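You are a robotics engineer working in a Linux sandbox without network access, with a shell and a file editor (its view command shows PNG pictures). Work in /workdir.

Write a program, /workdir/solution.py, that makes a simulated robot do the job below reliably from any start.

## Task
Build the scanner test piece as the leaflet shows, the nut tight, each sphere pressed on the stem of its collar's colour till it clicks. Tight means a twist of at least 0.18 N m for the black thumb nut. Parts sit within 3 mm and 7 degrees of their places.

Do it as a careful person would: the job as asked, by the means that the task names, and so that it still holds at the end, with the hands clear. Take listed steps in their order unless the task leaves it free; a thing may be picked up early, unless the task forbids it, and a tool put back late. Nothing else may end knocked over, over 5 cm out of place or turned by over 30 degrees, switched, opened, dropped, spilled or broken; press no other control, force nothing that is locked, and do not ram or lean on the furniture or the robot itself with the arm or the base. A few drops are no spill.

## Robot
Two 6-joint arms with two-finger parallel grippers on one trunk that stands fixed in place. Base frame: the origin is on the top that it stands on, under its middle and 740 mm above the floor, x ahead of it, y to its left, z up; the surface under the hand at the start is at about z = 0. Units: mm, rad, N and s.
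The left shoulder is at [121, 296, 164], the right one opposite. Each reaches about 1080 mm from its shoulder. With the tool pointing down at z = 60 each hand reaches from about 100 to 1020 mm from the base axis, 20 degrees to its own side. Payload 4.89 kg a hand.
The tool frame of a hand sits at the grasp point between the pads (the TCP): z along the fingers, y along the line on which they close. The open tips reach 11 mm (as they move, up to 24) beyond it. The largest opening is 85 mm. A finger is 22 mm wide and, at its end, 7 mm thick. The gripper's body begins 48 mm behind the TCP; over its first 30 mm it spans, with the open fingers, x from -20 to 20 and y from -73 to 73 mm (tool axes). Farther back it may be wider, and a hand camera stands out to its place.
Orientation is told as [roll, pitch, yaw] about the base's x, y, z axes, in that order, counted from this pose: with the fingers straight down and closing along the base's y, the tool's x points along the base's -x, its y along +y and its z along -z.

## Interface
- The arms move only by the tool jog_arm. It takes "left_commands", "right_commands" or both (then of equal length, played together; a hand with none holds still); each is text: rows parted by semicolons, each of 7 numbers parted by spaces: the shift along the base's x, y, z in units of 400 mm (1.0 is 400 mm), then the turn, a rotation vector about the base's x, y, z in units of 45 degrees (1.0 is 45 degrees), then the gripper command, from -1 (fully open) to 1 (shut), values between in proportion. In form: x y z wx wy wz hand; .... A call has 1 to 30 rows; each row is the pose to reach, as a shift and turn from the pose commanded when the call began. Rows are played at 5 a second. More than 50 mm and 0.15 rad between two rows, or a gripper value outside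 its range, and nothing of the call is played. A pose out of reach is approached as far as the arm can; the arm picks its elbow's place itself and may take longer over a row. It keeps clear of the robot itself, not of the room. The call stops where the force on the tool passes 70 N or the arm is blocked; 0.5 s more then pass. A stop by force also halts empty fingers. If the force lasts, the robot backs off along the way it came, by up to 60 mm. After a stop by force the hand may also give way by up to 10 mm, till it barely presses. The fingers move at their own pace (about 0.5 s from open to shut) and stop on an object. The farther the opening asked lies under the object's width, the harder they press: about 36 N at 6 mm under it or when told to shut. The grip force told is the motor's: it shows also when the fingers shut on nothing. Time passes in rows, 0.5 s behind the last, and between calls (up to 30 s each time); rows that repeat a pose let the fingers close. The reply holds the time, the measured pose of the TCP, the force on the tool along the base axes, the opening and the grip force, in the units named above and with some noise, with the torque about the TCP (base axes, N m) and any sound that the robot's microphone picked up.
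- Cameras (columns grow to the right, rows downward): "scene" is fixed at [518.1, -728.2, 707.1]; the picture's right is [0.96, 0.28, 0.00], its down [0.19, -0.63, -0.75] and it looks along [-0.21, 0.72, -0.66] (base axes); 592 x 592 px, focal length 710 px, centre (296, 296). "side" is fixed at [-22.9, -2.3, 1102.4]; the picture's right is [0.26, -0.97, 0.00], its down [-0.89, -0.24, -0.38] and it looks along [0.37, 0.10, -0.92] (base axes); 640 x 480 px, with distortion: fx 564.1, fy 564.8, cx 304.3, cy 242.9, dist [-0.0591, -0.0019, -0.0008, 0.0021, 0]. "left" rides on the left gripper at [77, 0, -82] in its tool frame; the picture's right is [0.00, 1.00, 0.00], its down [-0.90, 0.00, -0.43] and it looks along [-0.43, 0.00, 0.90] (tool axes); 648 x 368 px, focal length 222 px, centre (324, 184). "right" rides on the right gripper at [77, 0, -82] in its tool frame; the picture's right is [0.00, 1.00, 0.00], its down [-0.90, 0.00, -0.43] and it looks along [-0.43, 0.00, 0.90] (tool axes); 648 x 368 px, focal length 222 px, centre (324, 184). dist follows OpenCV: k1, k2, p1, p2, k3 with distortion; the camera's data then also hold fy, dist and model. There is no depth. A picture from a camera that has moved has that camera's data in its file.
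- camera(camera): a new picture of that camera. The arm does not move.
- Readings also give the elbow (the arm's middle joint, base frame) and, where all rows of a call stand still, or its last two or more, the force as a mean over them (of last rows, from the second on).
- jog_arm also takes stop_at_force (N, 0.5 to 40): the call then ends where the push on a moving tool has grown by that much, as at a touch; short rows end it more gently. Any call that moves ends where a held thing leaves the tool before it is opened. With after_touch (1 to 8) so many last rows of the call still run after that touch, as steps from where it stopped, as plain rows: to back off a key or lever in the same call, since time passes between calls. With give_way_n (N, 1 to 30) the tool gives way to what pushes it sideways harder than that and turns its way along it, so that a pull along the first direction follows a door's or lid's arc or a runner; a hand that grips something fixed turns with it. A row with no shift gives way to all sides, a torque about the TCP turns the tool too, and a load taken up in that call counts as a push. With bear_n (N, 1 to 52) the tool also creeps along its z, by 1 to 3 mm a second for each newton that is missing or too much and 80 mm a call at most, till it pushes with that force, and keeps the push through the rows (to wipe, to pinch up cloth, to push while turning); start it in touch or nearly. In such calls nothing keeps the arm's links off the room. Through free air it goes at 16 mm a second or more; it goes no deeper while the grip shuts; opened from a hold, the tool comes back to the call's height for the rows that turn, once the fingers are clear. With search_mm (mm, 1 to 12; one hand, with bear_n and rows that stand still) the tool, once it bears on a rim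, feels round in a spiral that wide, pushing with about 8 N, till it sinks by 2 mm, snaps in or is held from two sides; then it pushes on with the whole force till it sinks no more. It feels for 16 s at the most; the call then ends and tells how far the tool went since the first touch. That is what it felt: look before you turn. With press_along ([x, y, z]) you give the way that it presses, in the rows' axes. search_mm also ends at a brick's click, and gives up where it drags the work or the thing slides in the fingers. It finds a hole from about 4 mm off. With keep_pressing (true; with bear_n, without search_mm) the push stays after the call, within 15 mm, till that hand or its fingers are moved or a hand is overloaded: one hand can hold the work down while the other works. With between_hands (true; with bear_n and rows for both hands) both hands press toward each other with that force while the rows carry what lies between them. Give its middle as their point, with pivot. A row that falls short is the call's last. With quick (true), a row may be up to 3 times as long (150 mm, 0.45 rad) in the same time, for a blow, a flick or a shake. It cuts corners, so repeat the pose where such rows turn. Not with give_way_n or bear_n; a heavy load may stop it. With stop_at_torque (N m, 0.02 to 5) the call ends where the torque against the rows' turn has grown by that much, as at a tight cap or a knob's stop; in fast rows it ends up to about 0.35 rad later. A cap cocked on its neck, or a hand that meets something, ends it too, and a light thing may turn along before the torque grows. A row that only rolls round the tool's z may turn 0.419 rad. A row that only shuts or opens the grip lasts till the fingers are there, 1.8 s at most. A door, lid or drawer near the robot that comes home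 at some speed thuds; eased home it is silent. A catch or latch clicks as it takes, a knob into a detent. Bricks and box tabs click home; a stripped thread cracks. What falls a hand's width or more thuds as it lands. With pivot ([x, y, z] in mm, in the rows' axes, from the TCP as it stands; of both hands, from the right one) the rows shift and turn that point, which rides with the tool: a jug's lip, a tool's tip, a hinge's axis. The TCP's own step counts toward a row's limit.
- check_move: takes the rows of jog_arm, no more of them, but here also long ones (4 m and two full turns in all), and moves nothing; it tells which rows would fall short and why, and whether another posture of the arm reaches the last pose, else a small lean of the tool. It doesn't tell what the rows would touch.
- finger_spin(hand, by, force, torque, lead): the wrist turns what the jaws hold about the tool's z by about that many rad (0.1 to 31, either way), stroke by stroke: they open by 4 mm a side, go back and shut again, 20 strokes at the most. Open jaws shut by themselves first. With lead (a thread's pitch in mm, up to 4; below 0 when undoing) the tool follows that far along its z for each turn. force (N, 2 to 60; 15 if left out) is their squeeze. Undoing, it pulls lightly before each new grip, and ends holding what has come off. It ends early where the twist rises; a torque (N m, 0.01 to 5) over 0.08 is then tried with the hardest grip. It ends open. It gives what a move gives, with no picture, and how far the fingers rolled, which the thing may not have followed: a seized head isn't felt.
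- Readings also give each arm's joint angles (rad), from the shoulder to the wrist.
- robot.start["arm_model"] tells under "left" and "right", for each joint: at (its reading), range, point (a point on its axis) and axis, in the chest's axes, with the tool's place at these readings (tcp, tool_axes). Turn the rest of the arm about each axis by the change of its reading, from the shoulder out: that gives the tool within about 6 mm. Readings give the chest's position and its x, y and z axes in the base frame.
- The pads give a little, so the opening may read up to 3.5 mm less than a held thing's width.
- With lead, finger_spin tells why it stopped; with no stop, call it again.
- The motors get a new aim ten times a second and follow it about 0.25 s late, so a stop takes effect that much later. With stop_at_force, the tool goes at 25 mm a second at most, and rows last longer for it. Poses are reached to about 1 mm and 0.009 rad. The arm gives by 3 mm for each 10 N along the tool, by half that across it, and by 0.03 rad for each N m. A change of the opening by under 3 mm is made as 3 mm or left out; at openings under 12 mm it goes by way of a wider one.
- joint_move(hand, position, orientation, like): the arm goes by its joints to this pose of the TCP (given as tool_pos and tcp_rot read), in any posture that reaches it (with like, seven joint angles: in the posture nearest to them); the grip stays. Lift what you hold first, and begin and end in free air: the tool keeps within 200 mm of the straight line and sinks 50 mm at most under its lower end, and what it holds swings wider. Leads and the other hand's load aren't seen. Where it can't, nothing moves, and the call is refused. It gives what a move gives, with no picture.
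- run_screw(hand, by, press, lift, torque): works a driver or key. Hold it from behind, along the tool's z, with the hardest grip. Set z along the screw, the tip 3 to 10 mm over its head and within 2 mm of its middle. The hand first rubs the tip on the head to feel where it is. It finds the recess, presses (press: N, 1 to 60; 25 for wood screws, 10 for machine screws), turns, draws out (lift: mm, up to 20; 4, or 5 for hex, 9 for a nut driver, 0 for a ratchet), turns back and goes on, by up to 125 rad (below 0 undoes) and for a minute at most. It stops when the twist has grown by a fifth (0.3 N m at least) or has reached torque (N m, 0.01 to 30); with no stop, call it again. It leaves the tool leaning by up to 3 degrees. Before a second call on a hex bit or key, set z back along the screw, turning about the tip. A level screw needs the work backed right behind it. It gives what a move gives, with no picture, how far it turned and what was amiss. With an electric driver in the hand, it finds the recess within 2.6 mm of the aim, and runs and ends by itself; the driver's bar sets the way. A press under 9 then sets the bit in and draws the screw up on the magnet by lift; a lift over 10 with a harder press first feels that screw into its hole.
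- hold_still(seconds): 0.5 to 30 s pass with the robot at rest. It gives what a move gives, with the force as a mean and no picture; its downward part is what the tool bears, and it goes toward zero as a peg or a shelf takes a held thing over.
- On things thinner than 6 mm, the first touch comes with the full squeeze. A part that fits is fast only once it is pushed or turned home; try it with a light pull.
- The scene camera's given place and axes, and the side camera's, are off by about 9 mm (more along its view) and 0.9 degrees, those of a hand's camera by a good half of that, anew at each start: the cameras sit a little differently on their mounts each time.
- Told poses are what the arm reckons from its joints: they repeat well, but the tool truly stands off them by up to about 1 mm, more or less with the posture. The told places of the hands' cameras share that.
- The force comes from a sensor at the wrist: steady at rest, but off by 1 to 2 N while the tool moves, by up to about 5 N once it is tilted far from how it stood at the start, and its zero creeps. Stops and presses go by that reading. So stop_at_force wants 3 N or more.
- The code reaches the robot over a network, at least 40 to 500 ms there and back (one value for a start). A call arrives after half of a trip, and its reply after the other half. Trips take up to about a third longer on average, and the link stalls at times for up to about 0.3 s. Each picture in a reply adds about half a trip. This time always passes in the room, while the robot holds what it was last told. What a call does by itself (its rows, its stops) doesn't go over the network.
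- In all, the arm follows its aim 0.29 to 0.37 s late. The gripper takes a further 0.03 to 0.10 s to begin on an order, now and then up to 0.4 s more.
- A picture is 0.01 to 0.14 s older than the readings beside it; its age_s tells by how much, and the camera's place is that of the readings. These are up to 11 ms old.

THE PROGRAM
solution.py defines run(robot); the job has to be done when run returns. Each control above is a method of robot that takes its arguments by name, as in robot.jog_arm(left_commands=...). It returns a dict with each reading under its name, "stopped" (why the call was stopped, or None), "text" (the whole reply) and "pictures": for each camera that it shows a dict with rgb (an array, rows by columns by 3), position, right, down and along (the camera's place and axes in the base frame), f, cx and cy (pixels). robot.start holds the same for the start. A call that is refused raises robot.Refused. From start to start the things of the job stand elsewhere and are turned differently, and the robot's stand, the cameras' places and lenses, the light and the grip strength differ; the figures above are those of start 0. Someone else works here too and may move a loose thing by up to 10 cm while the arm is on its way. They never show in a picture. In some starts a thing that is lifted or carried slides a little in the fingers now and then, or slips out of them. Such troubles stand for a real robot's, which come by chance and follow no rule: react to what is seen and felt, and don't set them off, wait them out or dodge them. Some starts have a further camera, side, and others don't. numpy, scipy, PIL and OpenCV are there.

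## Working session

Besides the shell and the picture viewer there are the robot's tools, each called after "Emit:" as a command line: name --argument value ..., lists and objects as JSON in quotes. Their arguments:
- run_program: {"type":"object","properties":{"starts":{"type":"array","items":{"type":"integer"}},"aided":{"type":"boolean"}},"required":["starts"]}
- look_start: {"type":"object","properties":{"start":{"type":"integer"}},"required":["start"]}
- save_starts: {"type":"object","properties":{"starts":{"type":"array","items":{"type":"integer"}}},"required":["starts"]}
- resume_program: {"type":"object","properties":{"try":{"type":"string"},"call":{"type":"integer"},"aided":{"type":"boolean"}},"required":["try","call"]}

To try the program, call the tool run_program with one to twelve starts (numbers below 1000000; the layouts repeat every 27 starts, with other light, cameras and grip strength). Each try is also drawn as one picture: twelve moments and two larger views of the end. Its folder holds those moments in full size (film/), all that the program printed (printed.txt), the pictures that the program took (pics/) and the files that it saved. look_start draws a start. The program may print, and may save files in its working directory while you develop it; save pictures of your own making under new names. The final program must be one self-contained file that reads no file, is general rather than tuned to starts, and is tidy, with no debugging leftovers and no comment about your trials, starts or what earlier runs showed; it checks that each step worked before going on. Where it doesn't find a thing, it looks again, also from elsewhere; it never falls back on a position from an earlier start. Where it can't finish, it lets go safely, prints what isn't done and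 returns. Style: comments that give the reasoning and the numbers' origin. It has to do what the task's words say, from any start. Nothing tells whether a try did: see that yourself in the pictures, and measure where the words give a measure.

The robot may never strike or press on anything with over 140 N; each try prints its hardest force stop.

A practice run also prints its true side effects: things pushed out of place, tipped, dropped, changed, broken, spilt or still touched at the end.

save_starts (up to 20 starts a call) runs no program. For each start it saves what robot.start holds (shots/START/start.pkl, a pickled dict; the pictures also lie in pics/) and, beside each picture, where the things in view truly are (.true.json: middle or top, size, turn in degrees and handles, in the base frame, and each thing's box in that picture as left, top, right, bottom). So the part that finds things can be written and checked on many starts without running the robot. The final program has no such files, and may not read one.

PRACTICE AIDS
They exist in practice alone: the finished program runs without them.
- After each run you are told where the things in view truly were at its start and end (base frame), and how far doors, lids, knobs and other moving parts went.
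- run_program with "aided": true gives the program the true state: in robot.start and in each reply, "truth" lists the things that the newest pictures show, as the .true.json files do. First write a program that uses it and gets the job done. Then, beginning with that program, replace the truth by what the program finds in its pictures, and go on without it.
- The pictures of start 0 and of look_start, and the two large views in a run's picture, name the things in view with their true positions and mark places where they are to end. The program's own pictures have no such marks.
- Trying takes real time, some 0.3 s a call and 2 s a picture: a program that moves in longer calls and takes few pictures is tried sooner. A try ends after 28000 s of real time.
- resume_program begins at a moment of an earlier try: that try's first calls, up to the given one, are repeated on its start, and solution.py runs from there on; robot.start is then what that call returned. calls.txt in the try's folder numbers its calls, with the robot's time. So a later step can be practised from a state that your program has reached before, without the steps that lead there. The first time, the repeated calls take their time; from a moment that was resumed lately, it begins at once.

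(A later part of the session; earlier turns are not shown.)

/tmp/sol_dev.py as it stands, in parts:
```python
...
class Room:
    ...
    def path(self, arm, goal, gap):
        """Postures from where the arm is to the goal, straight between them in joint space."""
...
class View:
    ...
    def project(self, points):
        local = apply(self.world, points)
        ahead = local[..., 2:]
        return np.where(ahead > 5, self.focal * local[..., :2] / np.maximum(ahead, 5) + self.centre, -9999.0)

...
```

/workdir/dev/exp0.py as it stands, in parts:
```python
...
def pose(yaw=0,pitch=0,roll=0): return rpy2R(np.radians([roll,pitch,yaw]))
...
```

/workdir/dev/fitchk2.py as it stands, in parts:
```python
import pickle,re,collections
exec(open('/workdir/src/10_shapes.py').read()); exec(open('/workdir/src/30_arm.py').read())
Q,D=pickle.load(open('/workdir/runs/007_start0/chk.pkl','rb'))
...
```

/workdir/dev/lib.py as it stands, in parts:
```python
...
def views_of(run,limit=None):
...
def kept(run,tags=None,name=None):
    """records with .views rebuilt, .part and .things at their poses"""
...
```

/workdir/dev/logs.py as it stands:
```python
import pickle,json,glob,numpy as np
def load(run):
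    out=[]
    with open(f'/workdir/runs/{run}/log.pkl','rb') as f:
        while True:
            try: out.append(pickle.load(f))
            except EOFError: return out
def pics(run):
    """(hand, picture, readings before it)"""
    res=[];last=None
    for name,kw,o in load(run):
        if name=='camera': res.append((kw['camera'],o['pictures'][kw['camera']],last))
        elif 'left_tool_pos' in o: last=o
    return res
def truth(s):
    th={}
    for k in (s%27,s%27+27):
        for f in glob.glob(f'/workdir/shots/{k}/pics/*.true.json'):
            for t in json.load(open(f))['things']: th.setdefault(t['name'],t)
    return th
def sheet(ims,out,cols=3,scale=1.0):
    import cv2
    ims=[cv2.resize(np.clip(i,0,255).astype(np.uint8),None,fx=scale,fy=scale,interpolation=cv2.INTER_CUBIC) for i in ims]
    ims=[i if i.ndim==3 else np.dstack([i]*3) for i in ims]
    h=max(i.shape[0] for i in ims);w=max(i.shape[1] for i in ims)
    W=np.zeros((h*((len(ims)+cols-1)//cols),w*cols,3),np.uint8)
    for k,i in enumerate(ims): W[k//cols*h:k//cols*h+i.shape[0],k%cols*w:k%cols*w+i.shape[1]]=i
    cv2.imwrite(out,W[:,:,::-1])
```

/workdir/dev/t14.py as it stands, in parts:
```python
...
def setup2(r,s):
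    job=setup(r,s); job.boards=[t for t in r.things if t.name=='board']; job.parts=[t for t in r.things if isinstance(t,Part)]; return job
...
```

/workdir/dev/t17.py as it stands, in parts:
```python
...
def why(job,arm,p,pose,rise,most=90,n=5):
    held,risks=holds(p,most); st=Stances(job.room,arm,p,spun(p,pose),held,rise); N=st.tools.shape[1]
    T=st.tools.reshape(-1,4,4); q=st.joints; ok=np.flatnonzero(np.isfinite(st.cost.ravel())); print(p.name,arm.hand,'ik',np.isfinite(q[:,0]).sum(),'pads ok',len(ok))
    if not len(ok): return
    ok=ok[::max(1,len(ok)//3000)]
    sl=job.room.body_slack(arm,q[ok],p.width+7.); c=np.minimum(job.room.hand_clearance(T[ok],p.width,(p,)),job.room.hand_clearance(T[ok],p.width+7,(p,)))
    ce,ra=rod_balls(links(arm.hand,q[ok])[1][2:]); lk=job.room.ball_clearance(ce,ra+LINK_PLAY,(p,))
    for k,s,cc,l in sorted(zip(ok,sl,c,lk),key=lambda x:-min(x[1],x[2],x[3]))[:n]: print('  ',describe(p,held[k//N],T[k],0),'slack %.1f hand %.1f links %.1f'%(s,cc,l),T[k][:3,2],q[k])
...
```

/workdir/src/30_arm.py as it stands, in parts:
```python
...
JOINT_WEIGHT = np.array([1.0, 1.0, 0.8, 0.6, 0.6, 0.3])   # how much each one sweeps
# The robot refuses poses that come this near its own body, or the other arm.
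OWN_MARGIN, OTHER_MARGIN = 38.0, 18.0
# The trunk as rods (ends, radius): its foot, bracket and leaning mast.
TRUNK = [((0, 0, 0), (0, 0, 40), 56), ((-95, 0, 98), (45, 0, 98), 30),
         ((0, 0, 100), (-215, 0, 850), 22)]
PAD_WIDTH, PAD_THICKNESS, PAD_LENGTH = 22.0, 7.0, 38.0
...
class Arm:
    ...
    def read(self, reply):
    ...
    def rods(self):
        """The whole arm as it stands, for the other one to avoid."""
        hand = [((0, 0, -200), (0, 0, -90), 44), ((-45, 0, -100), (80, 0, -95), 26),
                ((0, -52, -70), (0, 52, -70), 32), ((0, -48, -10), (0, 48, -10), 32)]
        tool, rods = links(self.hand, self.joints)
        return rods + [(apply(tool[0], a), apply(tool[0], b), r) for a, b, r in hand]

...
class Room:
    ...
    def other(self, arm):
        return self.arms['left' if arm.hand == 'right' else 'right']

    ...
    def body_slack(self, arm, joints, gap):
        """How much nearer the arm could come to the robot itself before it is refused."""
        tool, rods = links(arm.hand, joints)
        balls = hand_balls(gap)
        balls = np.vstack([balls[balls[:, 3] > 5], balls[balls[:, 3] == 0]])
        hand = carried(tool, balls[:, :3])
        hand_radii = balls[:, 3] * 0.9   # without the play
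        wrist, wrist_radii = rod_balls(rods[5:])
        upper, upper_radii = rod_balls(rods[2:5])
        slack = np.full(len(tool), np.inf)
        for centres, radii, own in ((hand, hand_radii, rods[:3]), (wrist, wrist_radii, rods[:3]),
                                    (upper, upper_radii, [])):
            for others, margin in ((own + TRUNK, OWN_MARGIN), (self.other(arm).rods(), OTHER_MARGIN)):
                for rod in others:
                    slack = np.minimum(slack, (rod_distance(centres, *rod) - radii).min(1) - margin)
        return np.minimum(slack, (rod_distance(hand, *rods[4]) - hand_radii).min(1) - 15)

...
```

```bash
cd /workdir && cat dev/build.py dev/log.py dev/lib.py dev/t14.py dev/t17.py dev/sum.py; cat solution.py | tail -40
```

```text
"""dev: with tracing; final: without the lines marked #dev"""
import sys,glob
def build(dev=True):
    s=''.join(open(f).read() for f in sorted(glob.glob('/workdir/src/*.py')))
    if dev: return s+open('/workdir/dev/log.py').read()
    return ''.join(l for l in s.splitlines(True) if not l.rstrip().endswith('#dev'))
if __name__=='__main__':
    s=build(sys.argv[1]=='dev'); compile(s,'solution.py','exec'); open('/workdir/solution.py','w').write(s); print(len(s.splitlines()),'lines')


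# ---- development only
import pickle as _pickle, time as _time
np.set_printoptions(precision=2, suppress=True, linewidth=200)
_DEV = {'n': 0, 't': 0.0, 'trace': None, 'keep': None}
def note(*a):
    if _DEV['trace']:
        print(_DEV['n'], '%.0fs' % _DEV['t'], *[round(float(x), 2) if isinstance(x, (float, np.floating)) else x for x in a], file=_DEV['trace'], flush=True)
def where(p): return f'{p.place.round(1)} tilt {np.degrees(tilt_of(p.pose)):.1f}'
def describe(part, held, tool, opening):
    g = apply(held, part.grip_point)
    return f'pitch {np.degrees(np.arctan2(-held[0, 2], -held[2, 2])):.0f} across {g[0]:.1f} depth {tip_reach(part.width) - g[2]:.1f} open {opening:.0f} lean {np.degrees(angle(tool[:3, 2], -Z)):.0f}'
def keep(tag, part, views, pose=None):
    if _DEV['keep']:
        _pickle.dump(dict(tag=tag, n=_DEV['n'], name=part.name, pose=part.pose if pose is None else pose, load=views[0].arm.load and views[0].arm.load[1],
                          views=[dict(call=v.call, told=v.told, tool=v.tool, gap=v.gap, rods=v.rods, hand=v.arm.hand, mount=v.arm.mount, cast=v.arm.cast) for v in views],
                          things={t.name + str(k): t.pose for k, t in enumerate(_DEV['job'].room.things)}), _DEV['keep']); _DEV['keep'].flush()
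_view_init, _job_init = View.__init__, Job.__init__
def _vi(s, *a): s.call = _DEV['n']; _view_init(s, *a)
def _ji(s, *a): _DEV['job'] = s; _job_init(s, *a)
View.__init__, Job.__init__ = _vi, _ji
class _Logged:
    def __init__(s, robot):
        s._r = robot; s.start = robot.start; s.Refused = robot.Refused; s.f = None
        if not getattr(type(robot), 'offline', False):
            s.f = open('log.pkl', 'wb'); _DEV['trace'] = open('trace.txt', 'w'); _DEV['keep'] = open('keep.pkl', 'wb'); s.put('start', {}, robot.start)
    def put(s, name, kw, o):
        if s.f:
            o = {k: (v if k != 'pictures' else {h: dict(x) for h, x in v.items() if h in ('left', 'right')}) for k, v in o.items()}
            _pickle.dump((name, kw, o), s.f); s.f.flush()
    def __getattr__(s, name):
        def call(**kw):
            o = getattr(s._r, name)(**kw); _DEV['n'] += 1; _DEV['t'] = o.get('time_s', _DEV['t']); s.put(name, kw, o)
            if o.get('stopped') and 'as much as was asked' not in o['stopped']: note('STOPPED', o['stopped'][:150])
            for line in o.get('text', '').splitlines():
                if line.startswith('heard'): note(line)
            return o
        return call
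import sys,glob,types,time
sys.path[:0]=['/workdir/dev']
from logs import *
from build import build
open('/tmp/sol_dev.py','w').write(build()); sys.path.insert(0,'/tmp')
import sol_dev as S
from sol_dev import *
np.set_printoptions(precision=2,suppress=True,linewidth=200)
class R0:
    def __init__(s,start): s.start=start
def views_of(run,limit=None):
    L=load(run); arms={h:Arm(R0(L[0][2]),h) for h in ('left','right')}; V=[]
    for name,kw,o in L:
        if name=='camera':
            a=arms[kw['camera']]; b=arms['left' if a.hand=='right' else 'right']
            V.append(View(a,o['pictures'][a.hand],links(a.hand,a.joints)[1][:5]+b.rods()+TRUNK))
            if len(V)==limit: break
        elif 'left_tool_pos' in o:
            for a in arms.values(): a.read(o)
    return arms,V
PAL=np.array([(128,128,128),(90,170,140),(255,255,255),(0,0,0),(255,0,0),(255,128,0),(255,255,0),(0,255,0),(0,0,255),(200,0,200)],np.uint8)
NAMES={'thumb nut':'black thumb nut','cone':'gauge cone',**{f'{c} sphere':f'{c} collar sphere' for c in COLOURS}}
def tname(p): return NAMES.get(p.name,p.name)
def prep(run,limit=12):
    arms,V=views_of(run,limit)
    for a in arms.values(): a.cast=colour_cast([v for v in V[:12] if v.arm is a])
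    for v in V: v.develop()
    base=make_base(); b=find_base(V[:12])
    for a in arms.values(): base.pose=calibrate([v for v in V[:12] if v.arm is a],b)
    for v in V[12:]: v.develop()
    return arms,V,base
def overlay(view,things,others=(),k=3,crop=None,poses=None):
    im=cv2.resize(view.rgb,None,fx=k,fy=k,interpolation=cv2.INTER_CUBIC); allp=[]
    for n,t in enumerate(things):
        pose=poses[n] if poses else t.pose
        if pose is None: continue
        P=view.project(Edges(t,pose,view,others).points); allp.append(P)
        for u,v in P:
            if u>-999: cv2.circle(im,(int(round((u+.5)*k*16-8)),int(round((v+.5)*k*16-8))),14,(255,0,255),-1,cv2.LINE_AA,4)
    if crop:
        c=(view.project(apply(poses[0] if poses else things[0].pose,things[0].middle))*k).astype(int); im=np.pad(im,((crop,crop),(crop,crop),(0,0)))
        c=np.clip(c,0,(648*k,368*k)); im=im[c[1]:c[1]+2*crop,c[0]:c[0]+2*crop]
    return im
class A0:
    def __init__(s,d): s.hand,s.mount,s.cast,s.gap,s.tool,s.load=d['hand'],d['mount'],d['cast'],d['gap'],d['tool'],None
def kept(run,tags=None,name=None):
    """records with .views rebuilt, .part and .things at their poses"""
    L=load(run); out=[]
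    with open(f'/workdir/runs/{run}/keep.pkl','rb') as f:
        while True:
            try: r=pickle.load(f)
            except EOFError: break
            if (tags and r['tag'] not in tags) or (name and name not in r['name']): continue
            V=[View(A0(d),L[d['call']][2]['pictures'][d['hand']],d['rods']) for d in r['views']]
            parts=make_parts(); th=[make_base(),make_leaflet(),make_board(False),make_board(True),*parts]
            for t,p in zip(th,r['things'].values()): t.pose=p
            part=next(p for p in parts if p.name==r['name']); part.pose=r['pose']
            out.append(types.SimpleNamespace(tag=r['tag'],n=r['n'],run=run,views=V,part=part,load=r['load'],base=th[0],things=[t for t in th if t.pose is not None]))
    return out
def label(im,text):
    im=np.ascontiguousarray(im); cv2.putText(im,text,(4,14),0,0.45,(255,255,0),1,cv2.LINE_AA); return im
from t13 import *
import time
def setup2(r,s):
    job=setup(r,s); job.boards=[t for t in r.things if t.name=='board']; job.parts=[t for t in r.things if isinstance(t,Part)]; return job
if __name__=='__main__':
  for run,s in (('013_start5',5),('013_start0',0)):
    for r in kept(run,['inspect']):
        job=setup2(r,s); p=r.part; t=time.time()
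        for goal in (r.base.pose@p.seat,None):
            for arm in job.arms_for(p.place):
                b=choose_hold(job.room,arm,p,goal)
                if b[1] is not None: break
            if b[1] is not None: break
        print(s,p.name,arm.hand,goal is not None,round(b[0],2),b[1] is not None and describe(p,*b[1:]),'%.1fs'%(time.time()-t))
    t=time.time(); print(free_spots(job.room,p)[:5],time.time()-t)
  for r in kept('013_start0',['hand']):
    job=setup2(r,0); v=r.views[0]; v.arm.load=(r.part,r.load); t=time.time(); S._DEV['trace']=sys.stdout; job.measure_load(v)
from t14 import *
def why(job,arm,p,pose,rise,most=90,n=5):
    held,risks=holds(p,most); st=Stances(job.room,arm,p,spun(p,pose),held,rise); N=st.tools.shape[1]
    T=st.tools.reshape(-1,4,4); q=st.joints; ok=np.flatnonzero(np.isfinite(st.cost.ravel())); print(p.name,arm.hand,'ik',np.isfinite(q[:,0]).sum(),'pads ok',len(ok))
    if not len(ok): return
    ok=ok[::max(1,len(ok)//3000)]
    sl=job.room.body_slack(arm,q[ok],p.width+7.); c=np.minimum(job.room.hand_clearance(T[ok],p.width,(p,)),job.room.hand_clearance(T[ok],p.width+7,(p,)))
    ce,ra=rod_balls(links(arm.hand,q[ok])[1][2:]); lk=job.room.ball_clearance(ce,ra+LINK_PLAY,(p,))
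    for k,s,cc,l in sorted(zip(ok,sl,c,lk),key=lambda x:-min(x[1],x[2],x[3]))[:n]: print('  ',describe(p,held[k//N],T[k],0),'slack %.1f hand %.1f links %.1f'%(s,cc,l),T[k][:3,2],q[k])
if __name__=='__main__':
    r=kept('015_start11',['inspect'],'blue stem')[0]; job=setup2(r,11); p=r.part; print((r.base.pose@p.seat)[:3,3])
    for a in job.arms.values(): why(job,a,p,r.base.pose@p.seat,27,n=3)
    r=kept('015_start5',['inspect'],'red stem')[1]; job=setup2(r,5); p=r.part; print(p.pose)
    why(job,job.arms['right'],p,p.pose,35,n=3); why(job,job.arms['right'],p,r.base.pose@p.seat,27,n=1)
    held,risks=holds(p,90); a=job.arms['right']
    A=Stances(job.room,a,p,spun(p,p.pose),held,35); B=Stances(job.room,a,p,spun(p,r.base.pose@p.seat),held,27.5)
    for h in range(len(held)):
        if np.isfinite(A.cost[h]).any() and abs(held[h][2,2])>0.2:
            x,y=A.best(h)[0],B.best(h)[0]
            print(describe(p,held[h],np.eye(4),0)[:34],round(x,1),round(y,1),end=' | ')
    R=kept('015_start12',['inspect'],'red stem')[:1]+kept('015_start26',['inspect'],'red sphere')[:1]
    sheet([label(overlay(v,[r.part]+[t for t in r.things if t is not r.part and t.name!='leaflet'],r.things,k=2,crop=230),f'{r.n} {r.tag}') for r in R for v in r.views],'/workdir/v/a.png',cols=4,scale=0.8)
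"""sum.py <run prefix>: what is out of the ordinary in each trace"""
import sys,re,glob,numpy as np
for f in [f for a in sys.argv[1:] for f in sorted(glob.glob(f'/workdir/runs/{a}*/trace.txt'))]:
    print('==',f.split('/')[-2]); part=''; n=0
    for l in open(f):
        l=l.rstrip(); show=False
        m=re.search(r'(inspect|pregrasp|in hand|set|hold) (\w+ step plate|thumb nut|cone|\w+ stem|\w+ sphere)',l)
        if m: part=m[2]
        v=[np.array(x.split(),float) for x in re.findall(r'\[([-\d. e]+)\]',l)]
        if re.search('TROUBLE|aside|search|heard: (?!snap)',l) or ('STOPPED' in l and 'twist' not in l): show=True
        elif ' in hand ' in l: show=np.abs(v[1]).max()>1.5 or np.abs(v[2]).max()>4
        elif ' inspect ' in l: show=np.linalg.norm(v[1])>4
        elif ' pregrasp ' in l: show=np.linalg.norm(v[0])>1.5
        elif ' lower 7' in l or ' lower 9' in l or ' press 18' in l or ' press 26' in l or ' press 36' in l: show=True; l+=' '+part
        elif ' hold ' in l: show=' False ' in l or 'inf' in l or float(l.split('True')[1].split()[0])>7
        elif ' recognise ' in l: show=l.endswith('False')
        elif ' stem False' in l: show=True
        if show:
            n+=1
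            if n<=14: print('  ',l[:170])
    if n>14: print('   ...',n-14,'more')
View.__init__, Job.__init__ = _vi, _ji
class _Logged:
    def __init__(s, robot):
        s._r = robot; s.start = robot.start; s.Refused = robot.Refused; s.f = None
        if not getattr(type(robot), 'offline', False):
            s.f = open('log.pkl', 'wb'); _DEV['trace'] = open('trace.txt', 'w'); _DEV['keep'] = open('keep.pkl', 'wb'); s.put('start', {}, robot.start)
    def put(s, name, kw, o):
        if s.f:
            o = {k: (v if k != 'pictures' else {h: dict(x) for h, x in v.items() if h in ('left', 'right')}) for k, v in o.items()}
            _pickle.dump((name, kw, o), s.f); s.f.flush()
    def __getattr__(s, name):
        def call(**kw):
            o = getattr(s._r, name)(**kw); _DEV['n'] += 1; _DEV['t'] = o.get('time_s', _DEV['t']); s.put(name, kw, o)
            if o.get('stopped') and 'as much as was asked' not in o['stopped']: note('STOPPED', o['stopped'][:150])
            for line in o.get('text', '').splitlines():
                if line.startswith('heard'): note(line)
            return o
        return call

def run(robot):
    job = Job(robot); room = job.room; room.walls = np.array([645., 580.])
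    job.mind_unseen()
    for arm in job.arms.values(): arm.line(shift(max(320 - arm.aim[2, 3], 0) * Z) @ arm.aim, in_air=True)
    arm = job.take_turn(job.arms['left']); out = []; first = True
    for gap in (15, 54):
      for yaw in (180, 90, 0):
        R0 = turn(np.radians(yaw if yaw != 180 else 150) * Z) @ DOWN
        try: room.go(arm, frame(R0, (290, 0, 230)), gap)
        except Trouble as t: print(t); continue
        for lean in (0, 20, 40, 60):
          for z in (100, 125, 150, 180):
            R = turn(np.radians(lean) * Y) @ turn(np.radians(yaw) * Z) @ DOWN
            xs = np.r_[260, np.arange(28) * -5 + 200]
            poses = [frame(R, (x, 0, z)) for x in xs]
            rows = [np.r_[(p[:3, 3] - arm.aim[:3, 3]) / 400, turn_vector(p[:3, :3] @ arm.aim[:3, :3].T) / (np.pi / 4), 1 - gap / 42.5] for p in poses]
            r = robot.check_move(left_commands=';'.join(' '.join('%.5f' % v for v in row) for row in rows))
            q = joints_for('left', np.array(poses)); ok = np.isfinite(q[:, 0]); sl = np.full(len(q), -99.)
            if ok.any(): sl[ok] = room.body_slack(arm, q[ok], float(gap))
            out.append((gap, yaw, lean, z, xs, sl, r['text']))
    import pickle; pickle.dump(out, open('chk.pkl', 'wb'))
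```

```bash
cd /workdir && python3 - <<'E'
import pickle,re,numpy as np
D=pickle.load(open('runs/016_start11/chk.pkl','rb'))
print(len(D)); print(D[0][-1][:1500]); print('----'); print(D[20][-1][:1500])
E
```

```text
96
every row is in reach
----
every row is in reach
```

```bash
cd /workdir && python3 - <<'E'
import pickle,re,numpy as np
D=pickle.load(open('runs/016_start11/chk.pkl','rb'))
for gap,yaw,lean,z,xs,sl,t in D:
    i=np.flatnonzero(sl<0)
    print(gap,yaw,lean,z,'mine0 at',xs[i[0]] if len(i) else None,'end sl %.0f'%sl[-1],'|',t[:110].replace('\n',' '))
E
```

```text
15 180 0 100 mine0 at 125 end sl -50 | every row is in reach
15 180 0 125 mine0 at 120 end sl -56 | every row is in reach
15 180 0 150 mine0 at 115 end sl -38 | every row is in reach
15 180 0 180 mine0 at 90 end sl -9 | every row is in reach
15 180 20 100 mine0 at 125 end sl -53 | every row is in reach
15 180 20 125 mine0 at 130 end sl -57 | every row is in reach
15 180 20 150 mine0 at 120 end sl -36 | every row is in reach
15 180 20 180 mine0 at 85 end sl -8 | every row is in reach
15 180 40 100 mine0 at 135 end sl -56 | every row is in reach
15 180 40 125 mine0 at 130 end sl -56 | every row is in reach
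15 180 40 150 mine0 at 120 end sl -38 | every row is in reach
15 180 40 180 mine0 at 85 end sl -10 | every row is in reach
15 180 60 100 mine0 at 135 end sl -60 | every row is in reach
15 180 60 125 mine0 at 130 end sl -58 | every row is in reach
15 180 60 150 mine0 at 120 end sl -37 | every row is in reach
15 180 60 180 mine0 at 90 end sl -7 | every row is in reach
15 90 0 100 mine0 at 145 end sl -69 | every row is in reach
15 90 0 125 mine0 at 130 end sl -61 | every row is in reach
15 90 0 150 mine0 at 120 end sl -40 | every row is in reach
15 90 0 180 mine0 at 95 end sl -21 | every row is in reach
15 90 20 100 mine0 at 135 end sl -70 | every row is in reach
15 90 20 125 mine0 at 135 end sl -59 | every row is in reach
15 90 20 150 mine0 at 125 end sl -36 | every row is in reach
15 90 20 180 mine0 at 85 end sl -8 | every row is in reach
15 90 40 100 mine0 at 135 end sl -71 | every row is in reach
15 90 40 125 mine0 at 135 end sl -57 | every row is in reach
15 90 40 150 mine0 at 120 end sl -39 | every row is in reach
15 90 40 180 mine0 at 90 end sl -12 | every row is in reach
15 90 60 100 mine0 at 140 end sl -63 | every row is in reach
15 90 60 125 mine0 at 135 end sl -60 | every row is in reach
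15 90 60 150 mine0 at 120 end sl -40 | every row is in reach
15 90 60 180 mine0 at 95 end sl -10 | every row is in reach
15 0 0 100 mine0 at 135 end sl -70 | left hand would fall short: row 25, 26, 27, 28, 29 (row 25: the arm would meet the robot's body; short by 6.0 
15 0 0 125 mine0 at 130 end sl -63 | left hand would fall short: row 26, 27, 28, 29 (row 26: the arm would meet the robot's body; short by 5.0 mm a
15 0 0 150 mine0 at 120 end sl -56 | left hand would fall short: row 27, 28, 29 (row 27: the arm would meet the robot's body; short by 4.0 mm and 0
15 0 0 180 mine0 at 110 end sl -48 | left hand would fall short: row 29 (row 29: the arm would meet the robot's body; short by 7.0 mm and 0.0 rad; 
15 0 20 100 mine0 at 125 end sl -53 | every row is in reach
15 0 20 125 mine0 at 130 end sl -57 | every row is in reach
15 0 20 150 mine0 at 120 end sl -36 | every row is in reach
15 0 20 180 mine0 at 85 end sl -8 | every row is in reach
15 0 40 100 mine0 at 135 end sl -56 | every row is in reach
15 0 40 125 mine0 at 130 end sl -56 | every row is in reach
15 0 40 150 mine0 at 120 end sl -38 | every row is in reach
15 0 40 180 mine0 at 85 end sl -10 | every row is in reach
15 0 60 100 mine0 at 135 end sl -60 | every row is in reach
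15 0 60 125 mine0 at 130 end sl -58 | every row is in reach
15 0 60 150 mine0 at 120 end sl -37 | every row is in reach
15 0 60 180 mine0 at 90 end sl -7 | every row is in reach
54 180 0 100 mine0 at 115 end sl -34 | every row is in reach
54 180 0 125 mine0 at 115 end sl -39 | every row is in reach
54 180 0 150 mine0 at 105 end sl -25 | every row is in reach
54 180 0 180 mine0 at 65 end sl -4 | every row is in reach
54 180 20 100 mine0 at 120 end sl -38 | every row is in reach
54 180 20 125 mine0 at 120 end sl -38 | every row is in reach
54 180 20 150 mine0 at 110 end sl -23 | every row is in reach
54 180 20 180 mine0 at None end sl 1 | every row is in reach
54 180 40 100 mine0 at 125 end sl -40 | every row is in reach
54 180 40 125 mine0 at 125 end sl -38 | every row is in reach
54 180 40 150 mine0 at 110 end sl -25 | every row is in reach
54 180 40 180 mine0 at 65 end sl -1 | every row is in reach
54 180 60 100 mine0 at 130 end sl -41 | every row is in reach
54 180 60 125 mine0 at 120 end sl -39 | every row is in reach
54 180 60 150 mine0 at 110 end sl -25 | every row is in reach
54 180 60 180 mine0 at None end sl 0 | every row is in reach
54 90 0 100 mine0 at 165 end sl -73 | left hand would fall short: row 28, 29 (row 28: the arm would meet the robot's body; short by 4.0 mm and 0.0 r
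54 90 0 125 mine0 at 150 end sl -60 | every row is in reach
54 90 0 150 mine0 at 140 end sl -36 | every row is in reach
54 90 0 180 mine0 at 105 end sl -26 | every row is in reach
54 90 20 100 mine0 at 150 end sl -67 | left hand would fall short: row 29 (row 29: the arm would meet the robot's body; short by 6.0 mm and 0.0 rad; 
54 90 20 125 mine0 at 145 end sl -50 | every row is in reach
54 90 20 150 mine0 at 130 end sl -26 | every row is in reach
54 90 20 180 mine0 at 80 end sl -15 | every row is in reach
54 90 40 100 mine0 at 150 end sl -62 | every row is in reach
54 90 40 125 mine0 at 140 end sl -39 | every row is in reach
54 90 40 150 mine0 at 115 end sl -34 | every row is in reach
54 90 40 180 mine0 at 80 end sl -12 | every row is in reach
54 90 60 100 mine0 at 140 end sl -52 | every row is in reach
54 90 60 125 mine0 at 130 end sl -50 | every row is in reach
54 90 60 150 mine0 at 110 end sl -44 | every row is in reach
54 90 60 180 mine0 at 95 end sl -21 | every row is in reach
54 0 0 100 mine0 at 135 end sl -70 | left hand would fall short: row 25, 26, 27, 28, 29 (row 25: the arm would meet the robot's body; short by 6.0 
54 0 0 125 mine0 at 130 end sl -63 | left hand would fall short: row 26, 27, 28, 29 (row 26: the arm would meet the robot's body; short by 5.0 mm a
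54 0 0 150 mine0 at 120 end sl -56 | left hand would fall short: row 27, 28, 29 (row 27: the arm would meet the robot's body; short by 4.0 mm and 0
54 0 0 180 mine0 at 110 end sl -48 | left hand would fall short: row 29 (row 29: the arm would meet the robot's body; short by 7.0 mm and 0.0 rad; 
54 0 20 100 mine0 at 120 end sl -38 | every row is in reach
54 0 20 125 mine0 at 120 end sl -38 | every row is in reach
54 0 20 150 mine0 at 110 end sl -23 | every row is in reach
54 0 20 180 mine0 at 70 end sl -6 | every row is in reach
54 0 40 100 mine0 at 125 end sl -40 | every row is in reach
54 0 40 125 mine0 at 125 end sl -38 | every row is in reach
54 0 40 150 mine0 at 110 end sl -25 | every row is in reach
54 0 40 180 mine0 at 65 end sl -1 | every row is in reach
54 0 60 100 mine0 at 130 end sl -41 | every row is in reach
54 0 60 125 mine0 at 120 end sl -39 | every row is in reach
54 0 60 150 mine0 at 110 end sl -25 | every row is in reach
54 0 60 180 mine0 at None end sl 0 | every row is in reach
```

```bash
cd /workdir && ls shots/11/pics runs/015_start11 | head -30; python3 - <<'E'
import cv2,numpy as np
a=cv2.imread('/workdir/shots/11/pics/000_scene.png'); print(a.shape)
cv2.imwrite('/workdir/v/a.png',cv2.resize(a[100:400,0:330],None,fx=3,fy=3,interpolation=cv2.INTER_CUBIC))
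E
```

```text
runs/015_start11:
calls.txt
film
film.png
keep.pkl
log.pkl
pics
printed.txt
solution.py
trace.txt

shots/11/pics:
000_left.json
000_left.png
000_left.true.json
000_right.json
000_right.png
000_right.true.json
000_scene.json
000_scene.png
000_scene.true.json
000_side.json
000_side.png
000_side.true.json
(592, 592, 3)
```

View /workdir/v/a.png

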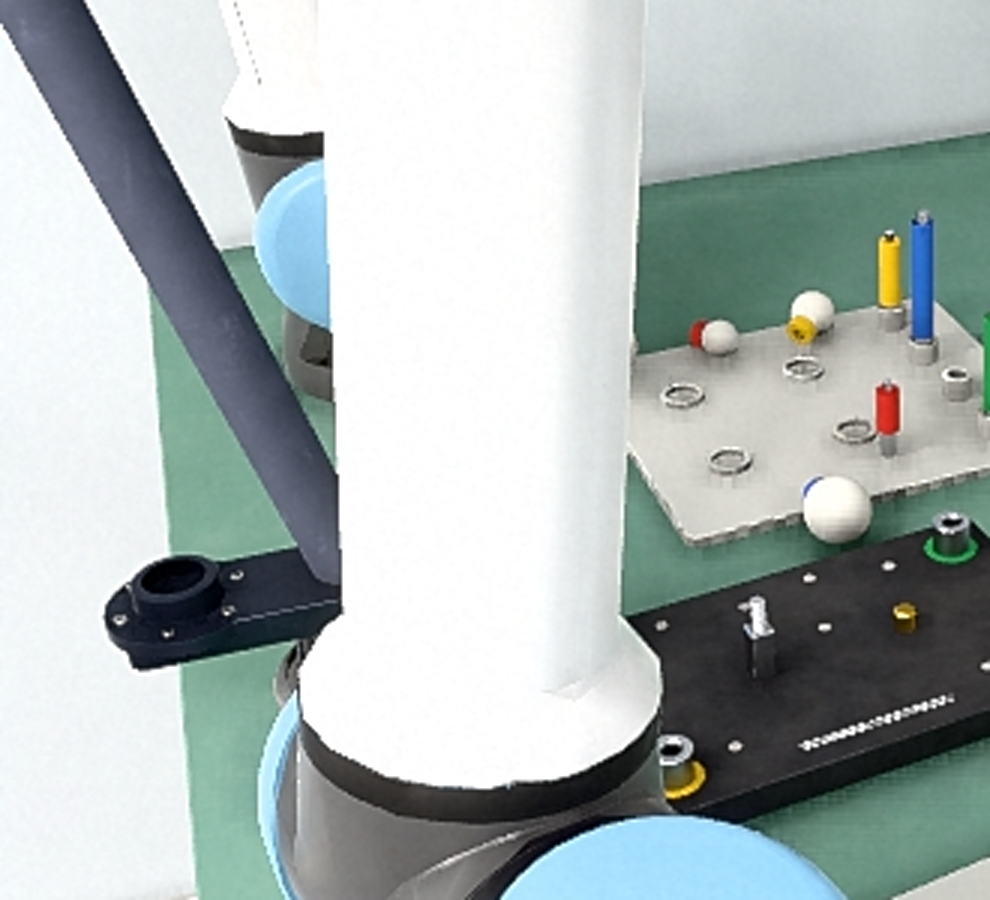

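```bash
cd /workdir && python3 - <<'E'
import sys; sys.path.insert(0,'dev')
from lib import *
arms,V=views_of('015_start11',16)
ims=[]
for v in V:
    P=v.project(np.array([[0,0,98.]]))[0]
    if 40<P[0]<610 and 20<P[1]<350:
        im=cv2.resize(v.rgb,None,fx=2,fy=2,interpolation=cv2.INTER_CUBIC)
        for pt in [(0,0,98),(45,0,98),(75,0,98),(-95,0,98),(56,0,40),(56,0,0),(0,56,0),(0,-56,0)]:
            u=v.project(np.array([pt],float))[0]*2
            cv2.circle(im,(int(u[0]),int(u[1])),3,(255,0,255),-1)
        c=(P*2).astype(int); im=np.pad(im,((250,250),(250,250),(0,0)))[c[1]:c[1]+500,c[0]:c[0]+500]
        ims.append(im)
print(len(ims))
sheet(ims[:6],'/workdir/v/a.png',cols=3,scale=0.9)
E
```

```text
0Traceback (most recent call last):
  File "<stdin>", line 15, in <module>
  File "/workdir/dev/logs.py", line 25, in sheet
    h=max(i.shape[0] for i in ims);w=max(i.shape[1] for i in ims)
ValueError: max() iterable argument is empty
```

View /workdir/v/a.png

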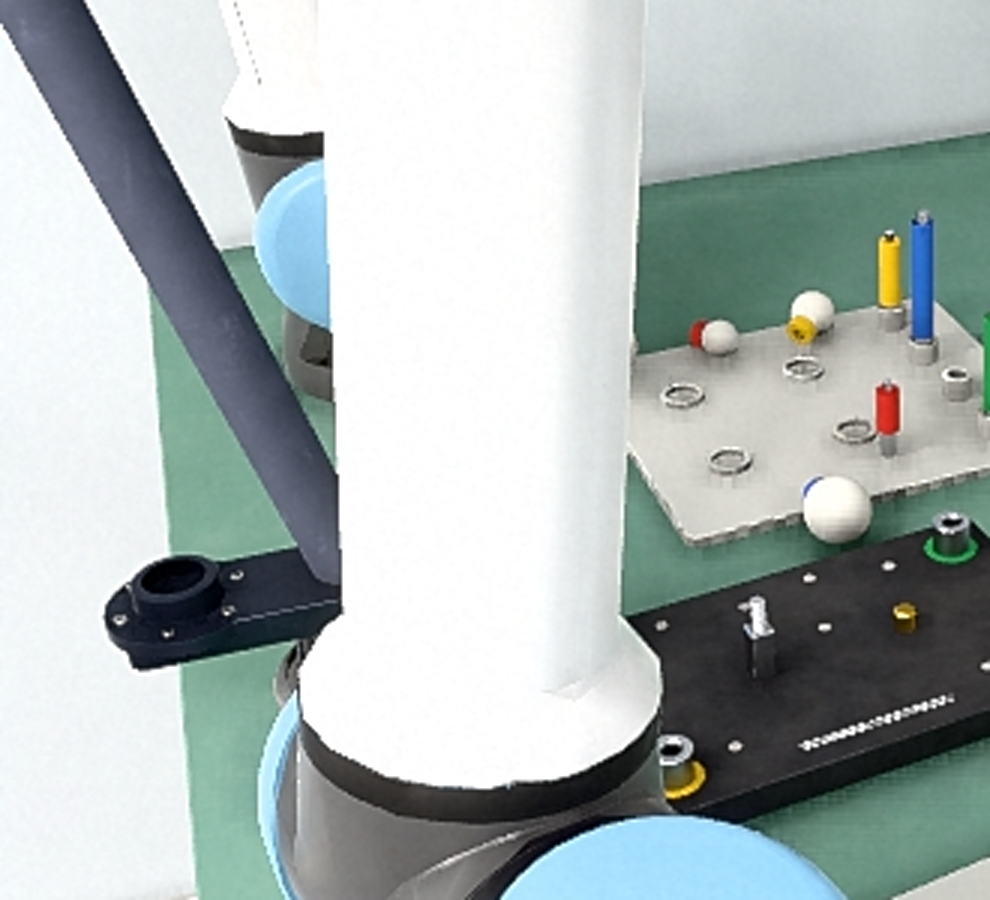

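```bash
cd /workdir && python3 - <<'E'
import sys,json,glob; sys.path.insert(0,'dev')
from lib import *
ims=[]
for f in ['shots/11/pics/000_side','shots/0/pics/000_side']+sorted(glob.glob('runs/015_start11/film/*.png'))[-2:-1]+['shots/2/pics/000_scene','shots/5/pics/000_scene','shots/7/pics/000_scene']:
    if f.endswith('png'): f=f[:-4]; j=json.load(open('shots/11/pics/000_scene.json'))
    else: j=json.load(open(f+'.json'))
    im=cv2.imread(f+'.png')[...,::-1]
    R=np.array([j['right'],j['down'],j['along']]); 
    def pr(p):
        l=R@(np.array(p,float)-j['position']); return j['f']*l[:2]/l[2]+(j['cx'],j['cy'])
    k=3; im=cv2.resize(im,None,fx=k,fy=k,interpolation=cv2.INTER_CUBIC)
    for pt in [(0,0,98),(45,0,98),(75,0,98),(-95,0,98),(56,0,40),(56,0,0),(0,56,0),(0,-56,0)]:
        u=pr(pt)*k; cv2.circle(im,(int(u[0]),int(u[1])),3,(255,0,255),-1)
    c=(pr((0,0,60))*k).astype(int); im=np.pad(im,((240,240),(240,240),(0,0)))[c[1]:c[1]+480,c[0]:c[0]+480]
    ims.append(im)
sheet(ims[:6],'/workdir/v/a.png',cols=3,scale=0.9)
E
```

```text
Traceback (most recent call last):
  File "<stdin>", line 16, in <module>
  File "/workdir/dev/logs.py", line 23, in sheet
    ims=[cv2.resize(np.clip(i,0,255).astype(np.uint8),None,fx=scale,fy=scale,interpolation=cv2.INTER_CUBIC) for i in ims]
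         ~~~~~~~~~~^^^^^^^^^^^^^^^^^^^^^^^^^^^^^^^^^^^^^^^^^^^^^^^^^^^^^^^^^^^^^^^^^^^^^^^^^^^^^^^^^^^^^^^^
cv2.error: OpenCV(4.12.0) /io/opencv/modules/imgproc/src/resize.cpp:4208: error: (-215:Assertion failed) !ssize.empty() in function 'resize'
```

View /workdir/v/a.png

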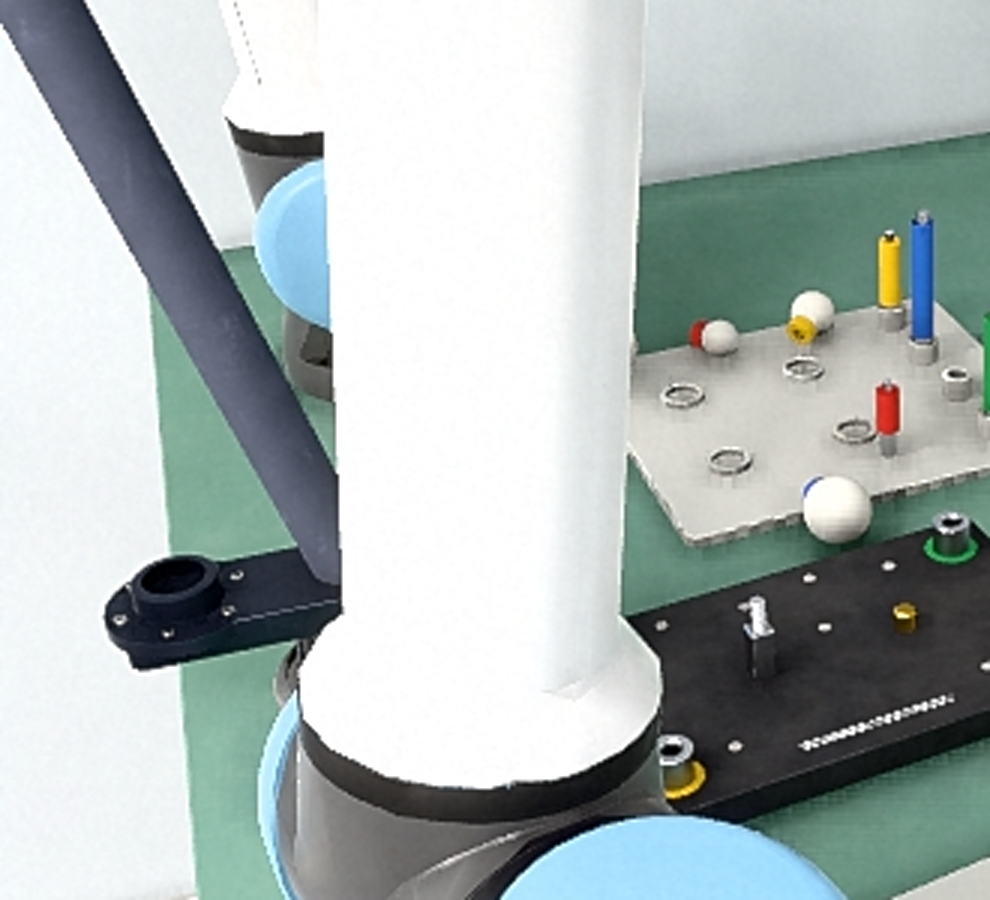

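```bash
cd /workdir && python3 - <<'E'
import sys,json,glob; sys.path.insert(0,'dev')
from lib import *
ims=[]
for f in ['shots/0/pics/000_side','shots/2/pics/000_scene','shots/5/pics/000_scene','shots/7/pics/000_scene','shots/1/pics/000_scene','shots/3/pics/000_scene']:
    j=json.load(open(f+'.json'))
    im=cv2.imread(f+'.png')[...,::-1]
    R=np.array([j['right'],j['down'],j['along']]); 
    def pr(p):
        l=R@(np.array(p,float)-j['position']); return j['f']*l[:2]/l[2]+(j['cx'],j['cy'])
    k=3; im=cv2.resize(im,None,fx=k,fy=k,interpolation=cv2.INTER_CUBIC)
    for pt in [(0,0,98),(45,0,98),(75,0,98),(-95,0,98),(56,0,40),(56,0,0),(0,56,0),(0,-56,0)]:
        u=pr(pt)*k; cv2.circle(im,(int(u[0]),int(u[1])),3,(255,0,255),-1)
    c=(pr((0,0,60))*k).astype(int); print(c); c=np.clip(c,0,np.array(im.shape[1::-1])); im=np.pad(im,((240,240),(240,240),(0,0)))[c[1]:c[1]+480,c[0]:c[0]+480]
    ims.append(im)
sheet(ims[:6],'/workdir/v/a.png',cols=3,scale=0.8)
E
```

```text
[ 919 1388]
[318 853]
[418 944]
[-100 1028]
[474 759]
[503 980]
```

View /workdir/v/a.png

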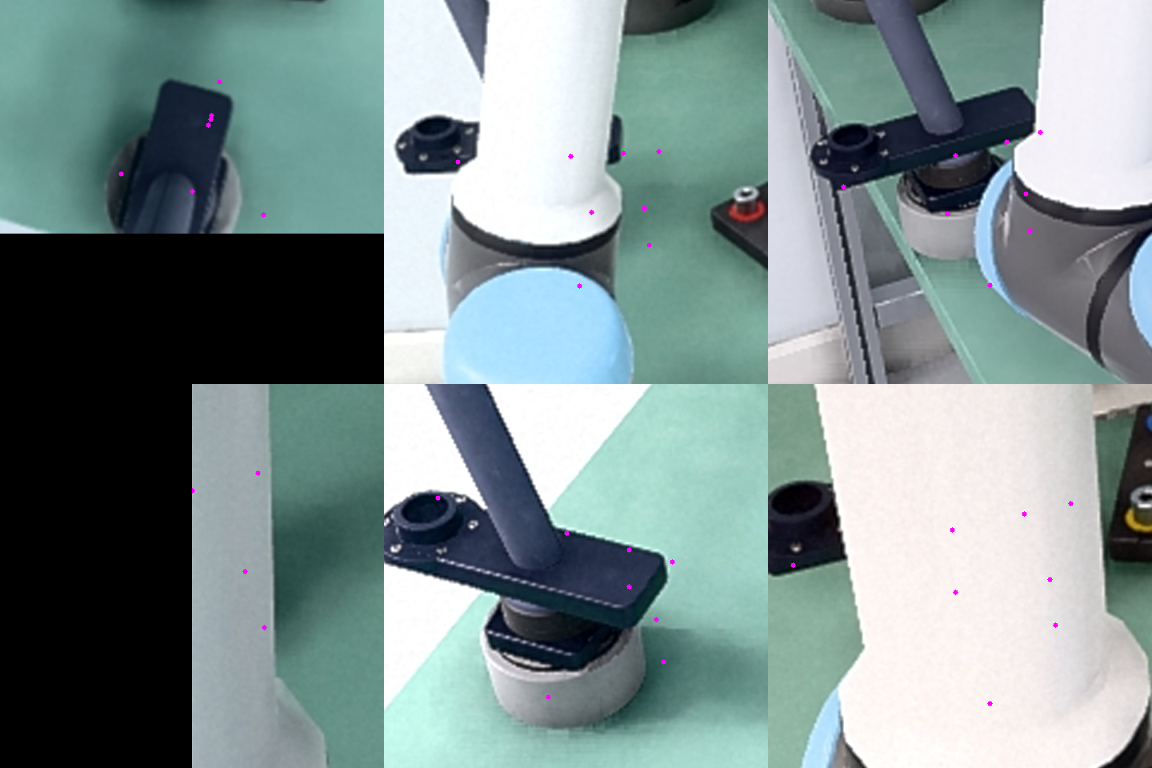

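```bash
cd /workdir && python3 - <<'E'
import re
p='src/30_arm.py'; s=open(p).read()
s=s.replace("""# The robot refuses poses that come this near its own body, or the other arm.
OWN_MARGIN, OTHER_MARGIN = 38.0, 18.0
# The trunk as rods (ends, radius): its foot, bracket and leaning mast.
TRUNK = [((0, 0, 0), (0, 0, 40), 56), ((-95, 0, 98), (45, 0, 98), 30),
         ((0, 0, 100), (-215, 0, 850), 22)]""","""# The robot refuses poses that bring an arm this near itself, or the rest of the body.
OWN_MARGIN, OTHER_MARGIN = 38.0, 18.0
# The trunk as rods (ends, radius): its foot, both sides of its bracket, and the leaning mast.
TRUNK = [((0, 0, 0), (0, 0, 40), 56), ((-110, -15, 98), (64, -15, 98), 17), ((-110, 15, 98), (64, 15, 98), 17),
         ((0, 0, 100), (-215, 0, 850), 22)]""")
s=s.replace("((own + TRUNK, OWN_MARGIN), (self.other(arm).rods(), OTHER_MARGIN))","((own, OWN_MARGIN), (self.other(arm).rods() + TRUNK, OTHER_MARGIN))")
open(p,'w').write(s)
E
cat dev/t13.py | head -20; grep -h -E "stem" runs/015_start5/trace.txt runs/015_start26/trace.txt | grep -E "inspect|hold|aside|TROUBLE" | cut -c1-170
cat > /tmp/a.py <<'E'
import sys; sys.path.insert(0,'/workdir/dev')
from t17 import *
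r=kept('015_start11',['inspect'],'blue stem')[0]; job=setup2(r,11); p=r.part
for a in job.arms.values(): why(job,a,p,r.base.pose@p.seat,27,n=2)
q=job.parts[-1]
for a in job.arms.values(): why(job,a,q,r.base.pose@q.seat,27,n=2)
E
python3 /tmp/a.py
```

```text
from lib import *
from fake import Fake
def setup(r,s):
    job=Job(Fake(S,s%27)); job.room.things=r.things; job.room.walls=np.array([700.,700.]); job.base=r.base
    for a in job.arms.values(): a.joints=joints_for(a.hand,frame(DOWN,np.multiply(PARK,(1,SIDES[a.hand],1))))[0]
    return job
if __name__=='__main__':
    r=kept('013_start5',['inspect'],'medium')[0]; job=setup(r,5); p=r.part; print(p.pose)
    held,risks=holds(p); arm=job.arms['right']
    st=Stances(job.room,arm,p,p.pose,held,35)
    T=st.tools.reshape(-1,4,4); q=joints_for('right',T); ok=np.isfinite(st.cost.ravel()); print(len(T),np.isfinite(q[:,0]).sum(),ok.sum())
    sl=job.room.body_slack(arm,q[ok],58.); 
    for k,s,qq in sorted(zip(np.flatnonzero(ok),sl,q[ok]),key=lambda x:-x[1])[:6]: print(describe(p,held[k//4],T[k],0),round(s,1),qq)
    ok=np.isfinite(q[:,0]); sl=job.room.body_slack(arm,q[ok],58.); c=job.room.hand_clearance(T[ok],44,(p,))
    for k,s,cc in sorted(zip(np.flatnonzero(ok),sl,c),key=lambda x:-min(x[1],x[2]))[:6]: print(describe(p,held[k//4],T[k],0),round(s,1),round(cc,1))
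140 425s inspect red stem 0.73 [219.7 419.5   6.8] tilt 90.7 [-0.34  0.01  1.31]
140 425s hold red stem left True inf False
141 429s hold red stem right True inf False
141 429s hold red stem left False 13.51 pitch -135 across -7.0 depth 3.5 open 29 lean 44
146 440s TROUBLE the red stem cannot be set in as it is held
149 450s aside red stem [ 359.9 -200.3   15.1] tilt 90.5 [-0.01 -0.24 -0.35]
157 466s inspect red stem 0.62 [ 360.5 -199.7   15. ] tilt 89.9 [ 0.54  0.59 -0.02]
157 466s hold red stem right True inf False
158 471s hold red stem left True inf False
158 471s hold red stem right False 8.73 pitch -90 across 0.0 depth 5.0 open 29 lean 0
163 482s TROUBLE the red stem cannot be set in as it is held
165 487s aside red stem [ 360.2 -199.9   14.6] tilt 89.3 [ 0.19  0.14 -0.67]
172 500s inspect red stem 0.66 [ 359.9 -200.    15.9] tilt 89.8 [-0.26 -0.1   1.33]
172 500s hold red stem right True 11.53 pitch -75 across 0.0 depth 3.5 open 29 lean 15
192 536s inspect yellow stem 0.66 [437.6 364.1  43.9] tilt 0.2 [-0.08  0.03  0.16]
192 536s hold yellow stem left True 1.69 pitch -0 across 0.0 depth 14.0 open 29 lean 0
210 570s inspect green stem 0.62 [444.8 202.4  53. ] tilt 0.1 [-0.1   0.55 -0.06]
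210 570s hold green stem left True 1.53 pitch -0 across 0.0 depth 14.0 open 29 lean 0
227 602s inspect blue stem 0.69 [439.2 310.1  62.1] tilt 0.2 [-0.8   0.08  0.16]
227 602s hold blue stem left True 1.56 pitch -0 across 0.0 depth 14.0 open 29 lean 0
150 443s inspect red stem 0.74 [196.1 346.4   7.8] tilt 91.0 [0.17 0.4  0.84]
150 443s hold red stem left True inf False
151 447s hold red stem right True inf False
151 447s hold red stem left False 11.72 pitch 120 across 7.0 depth 3.5 open 29 lean 29
157 460s TROUBLE the red stem cannot be set in as it is held
160 471s aside red stem [ 360.1 -200.    16. ] tilt 91.4 [-0.03 -0.03  0.29]
168 487s inspect red stem 0.67 [ 360.4 -199.5   15. ] tilt 88.8 [ 0.34  0.45 -1.  ]
168 487s hold red stem right True 10.28 pitch 45 across -7.0 depth 3.5 open 29 lean 44
187 523s inspect yellow stem 0.65 [452.2 368.4  43.9] tilt 0.5 [ 0.18 -0.09 -1.01]
187 523s hold yellow stem left True 1.67 pitch -0 across 0.0 depth 14.0 open 29 lean 0
205 555s inspect green stem 0.56 [441.6 206.7  52.8] tilt 0.3 [-0.31 -0.19 -1.13]
205 555s hold green stem left True 1.47 pitch -0 across 0.0 depth 14.0 open 29 lean 0
222 584s inspect blue stem 0.64 [448.4 314.5  62.2] tilt 0.2 [-0.46 -0.21 -0.51]
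222 584s hold blue stem left True 1.59 pitch -0 across 0.0 depth 14.0 open 29 lean 0
blue stem left ik 10249 pads ok 10249
   pitch -75 across -7.0 depth 3.5 open 0 lean 75 slack 5.2 hand 14.8 links 18.1 [-0.96 -0.12 -0.26] [0.64 0.39 1.97 1.15 0.84 0.24]
   pitch 75 across 7.0 depth 3.5 open 0 lean 75 slack 5.2 hand 14.8 links 18.1 [-0.96 -0.12 -0.26] [ 0.64  0.39  1.97  1.15  0.84 -2.9 ]
blue stem right ik 10181 pads ok 10181
   pitch -75 across 0.0 depth 3.5 open 0 lean 75 slack 5.2 hand 7.9 links 12.3 [-0.96 -0.12 -0.26] [0.73 0.5  1.81 1.06 0.99 0.18]
   pitch 75 across 7.0 depth 3.5 open 0 lean 75 slack 5.2 hand 14.8 links 18.1 [-0.96 -0.12 -0.26] [ 0.73  0.48  1.81  1.04  0.98 -2.96]
blue sphere left ik 10308 pads ok 10308
   pitch -90 across -7.0 depth 5.0 open 0 lean 90 slack 27.0 hand 25.0 links 25.0 [-0.99  0.14 -0.  ] [0.74 0.59 1.7  0.72 0.97 0.  ]
   pitch -75 across -7.0 depth 3.5 open 0 lean 75 slack 28.3 hand 25.0 links 25.0 [-0.96  0.13 -0.26] [0.75 0.43 1.76 0.94 0.99 0.18]
blue sphere right ik 10348 pads ok 10348
   pitch -90 across -7.0 depth 5.0 open 0 lean 90 slack 27.0 hand 25.0 links 25.0 [-0.99  0.14 -0.  ] [0.62 0.48 1.89 0.8  0.81 0.  ]
   pitch -75 across -3.0 depth 3.5 open 0 lean 75 slack 26.1 hand 25.0 links 25.0 [-0.96  0.13 -0.26] [0.63 0.31 1.96 1.06 0.83 0.25]
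```

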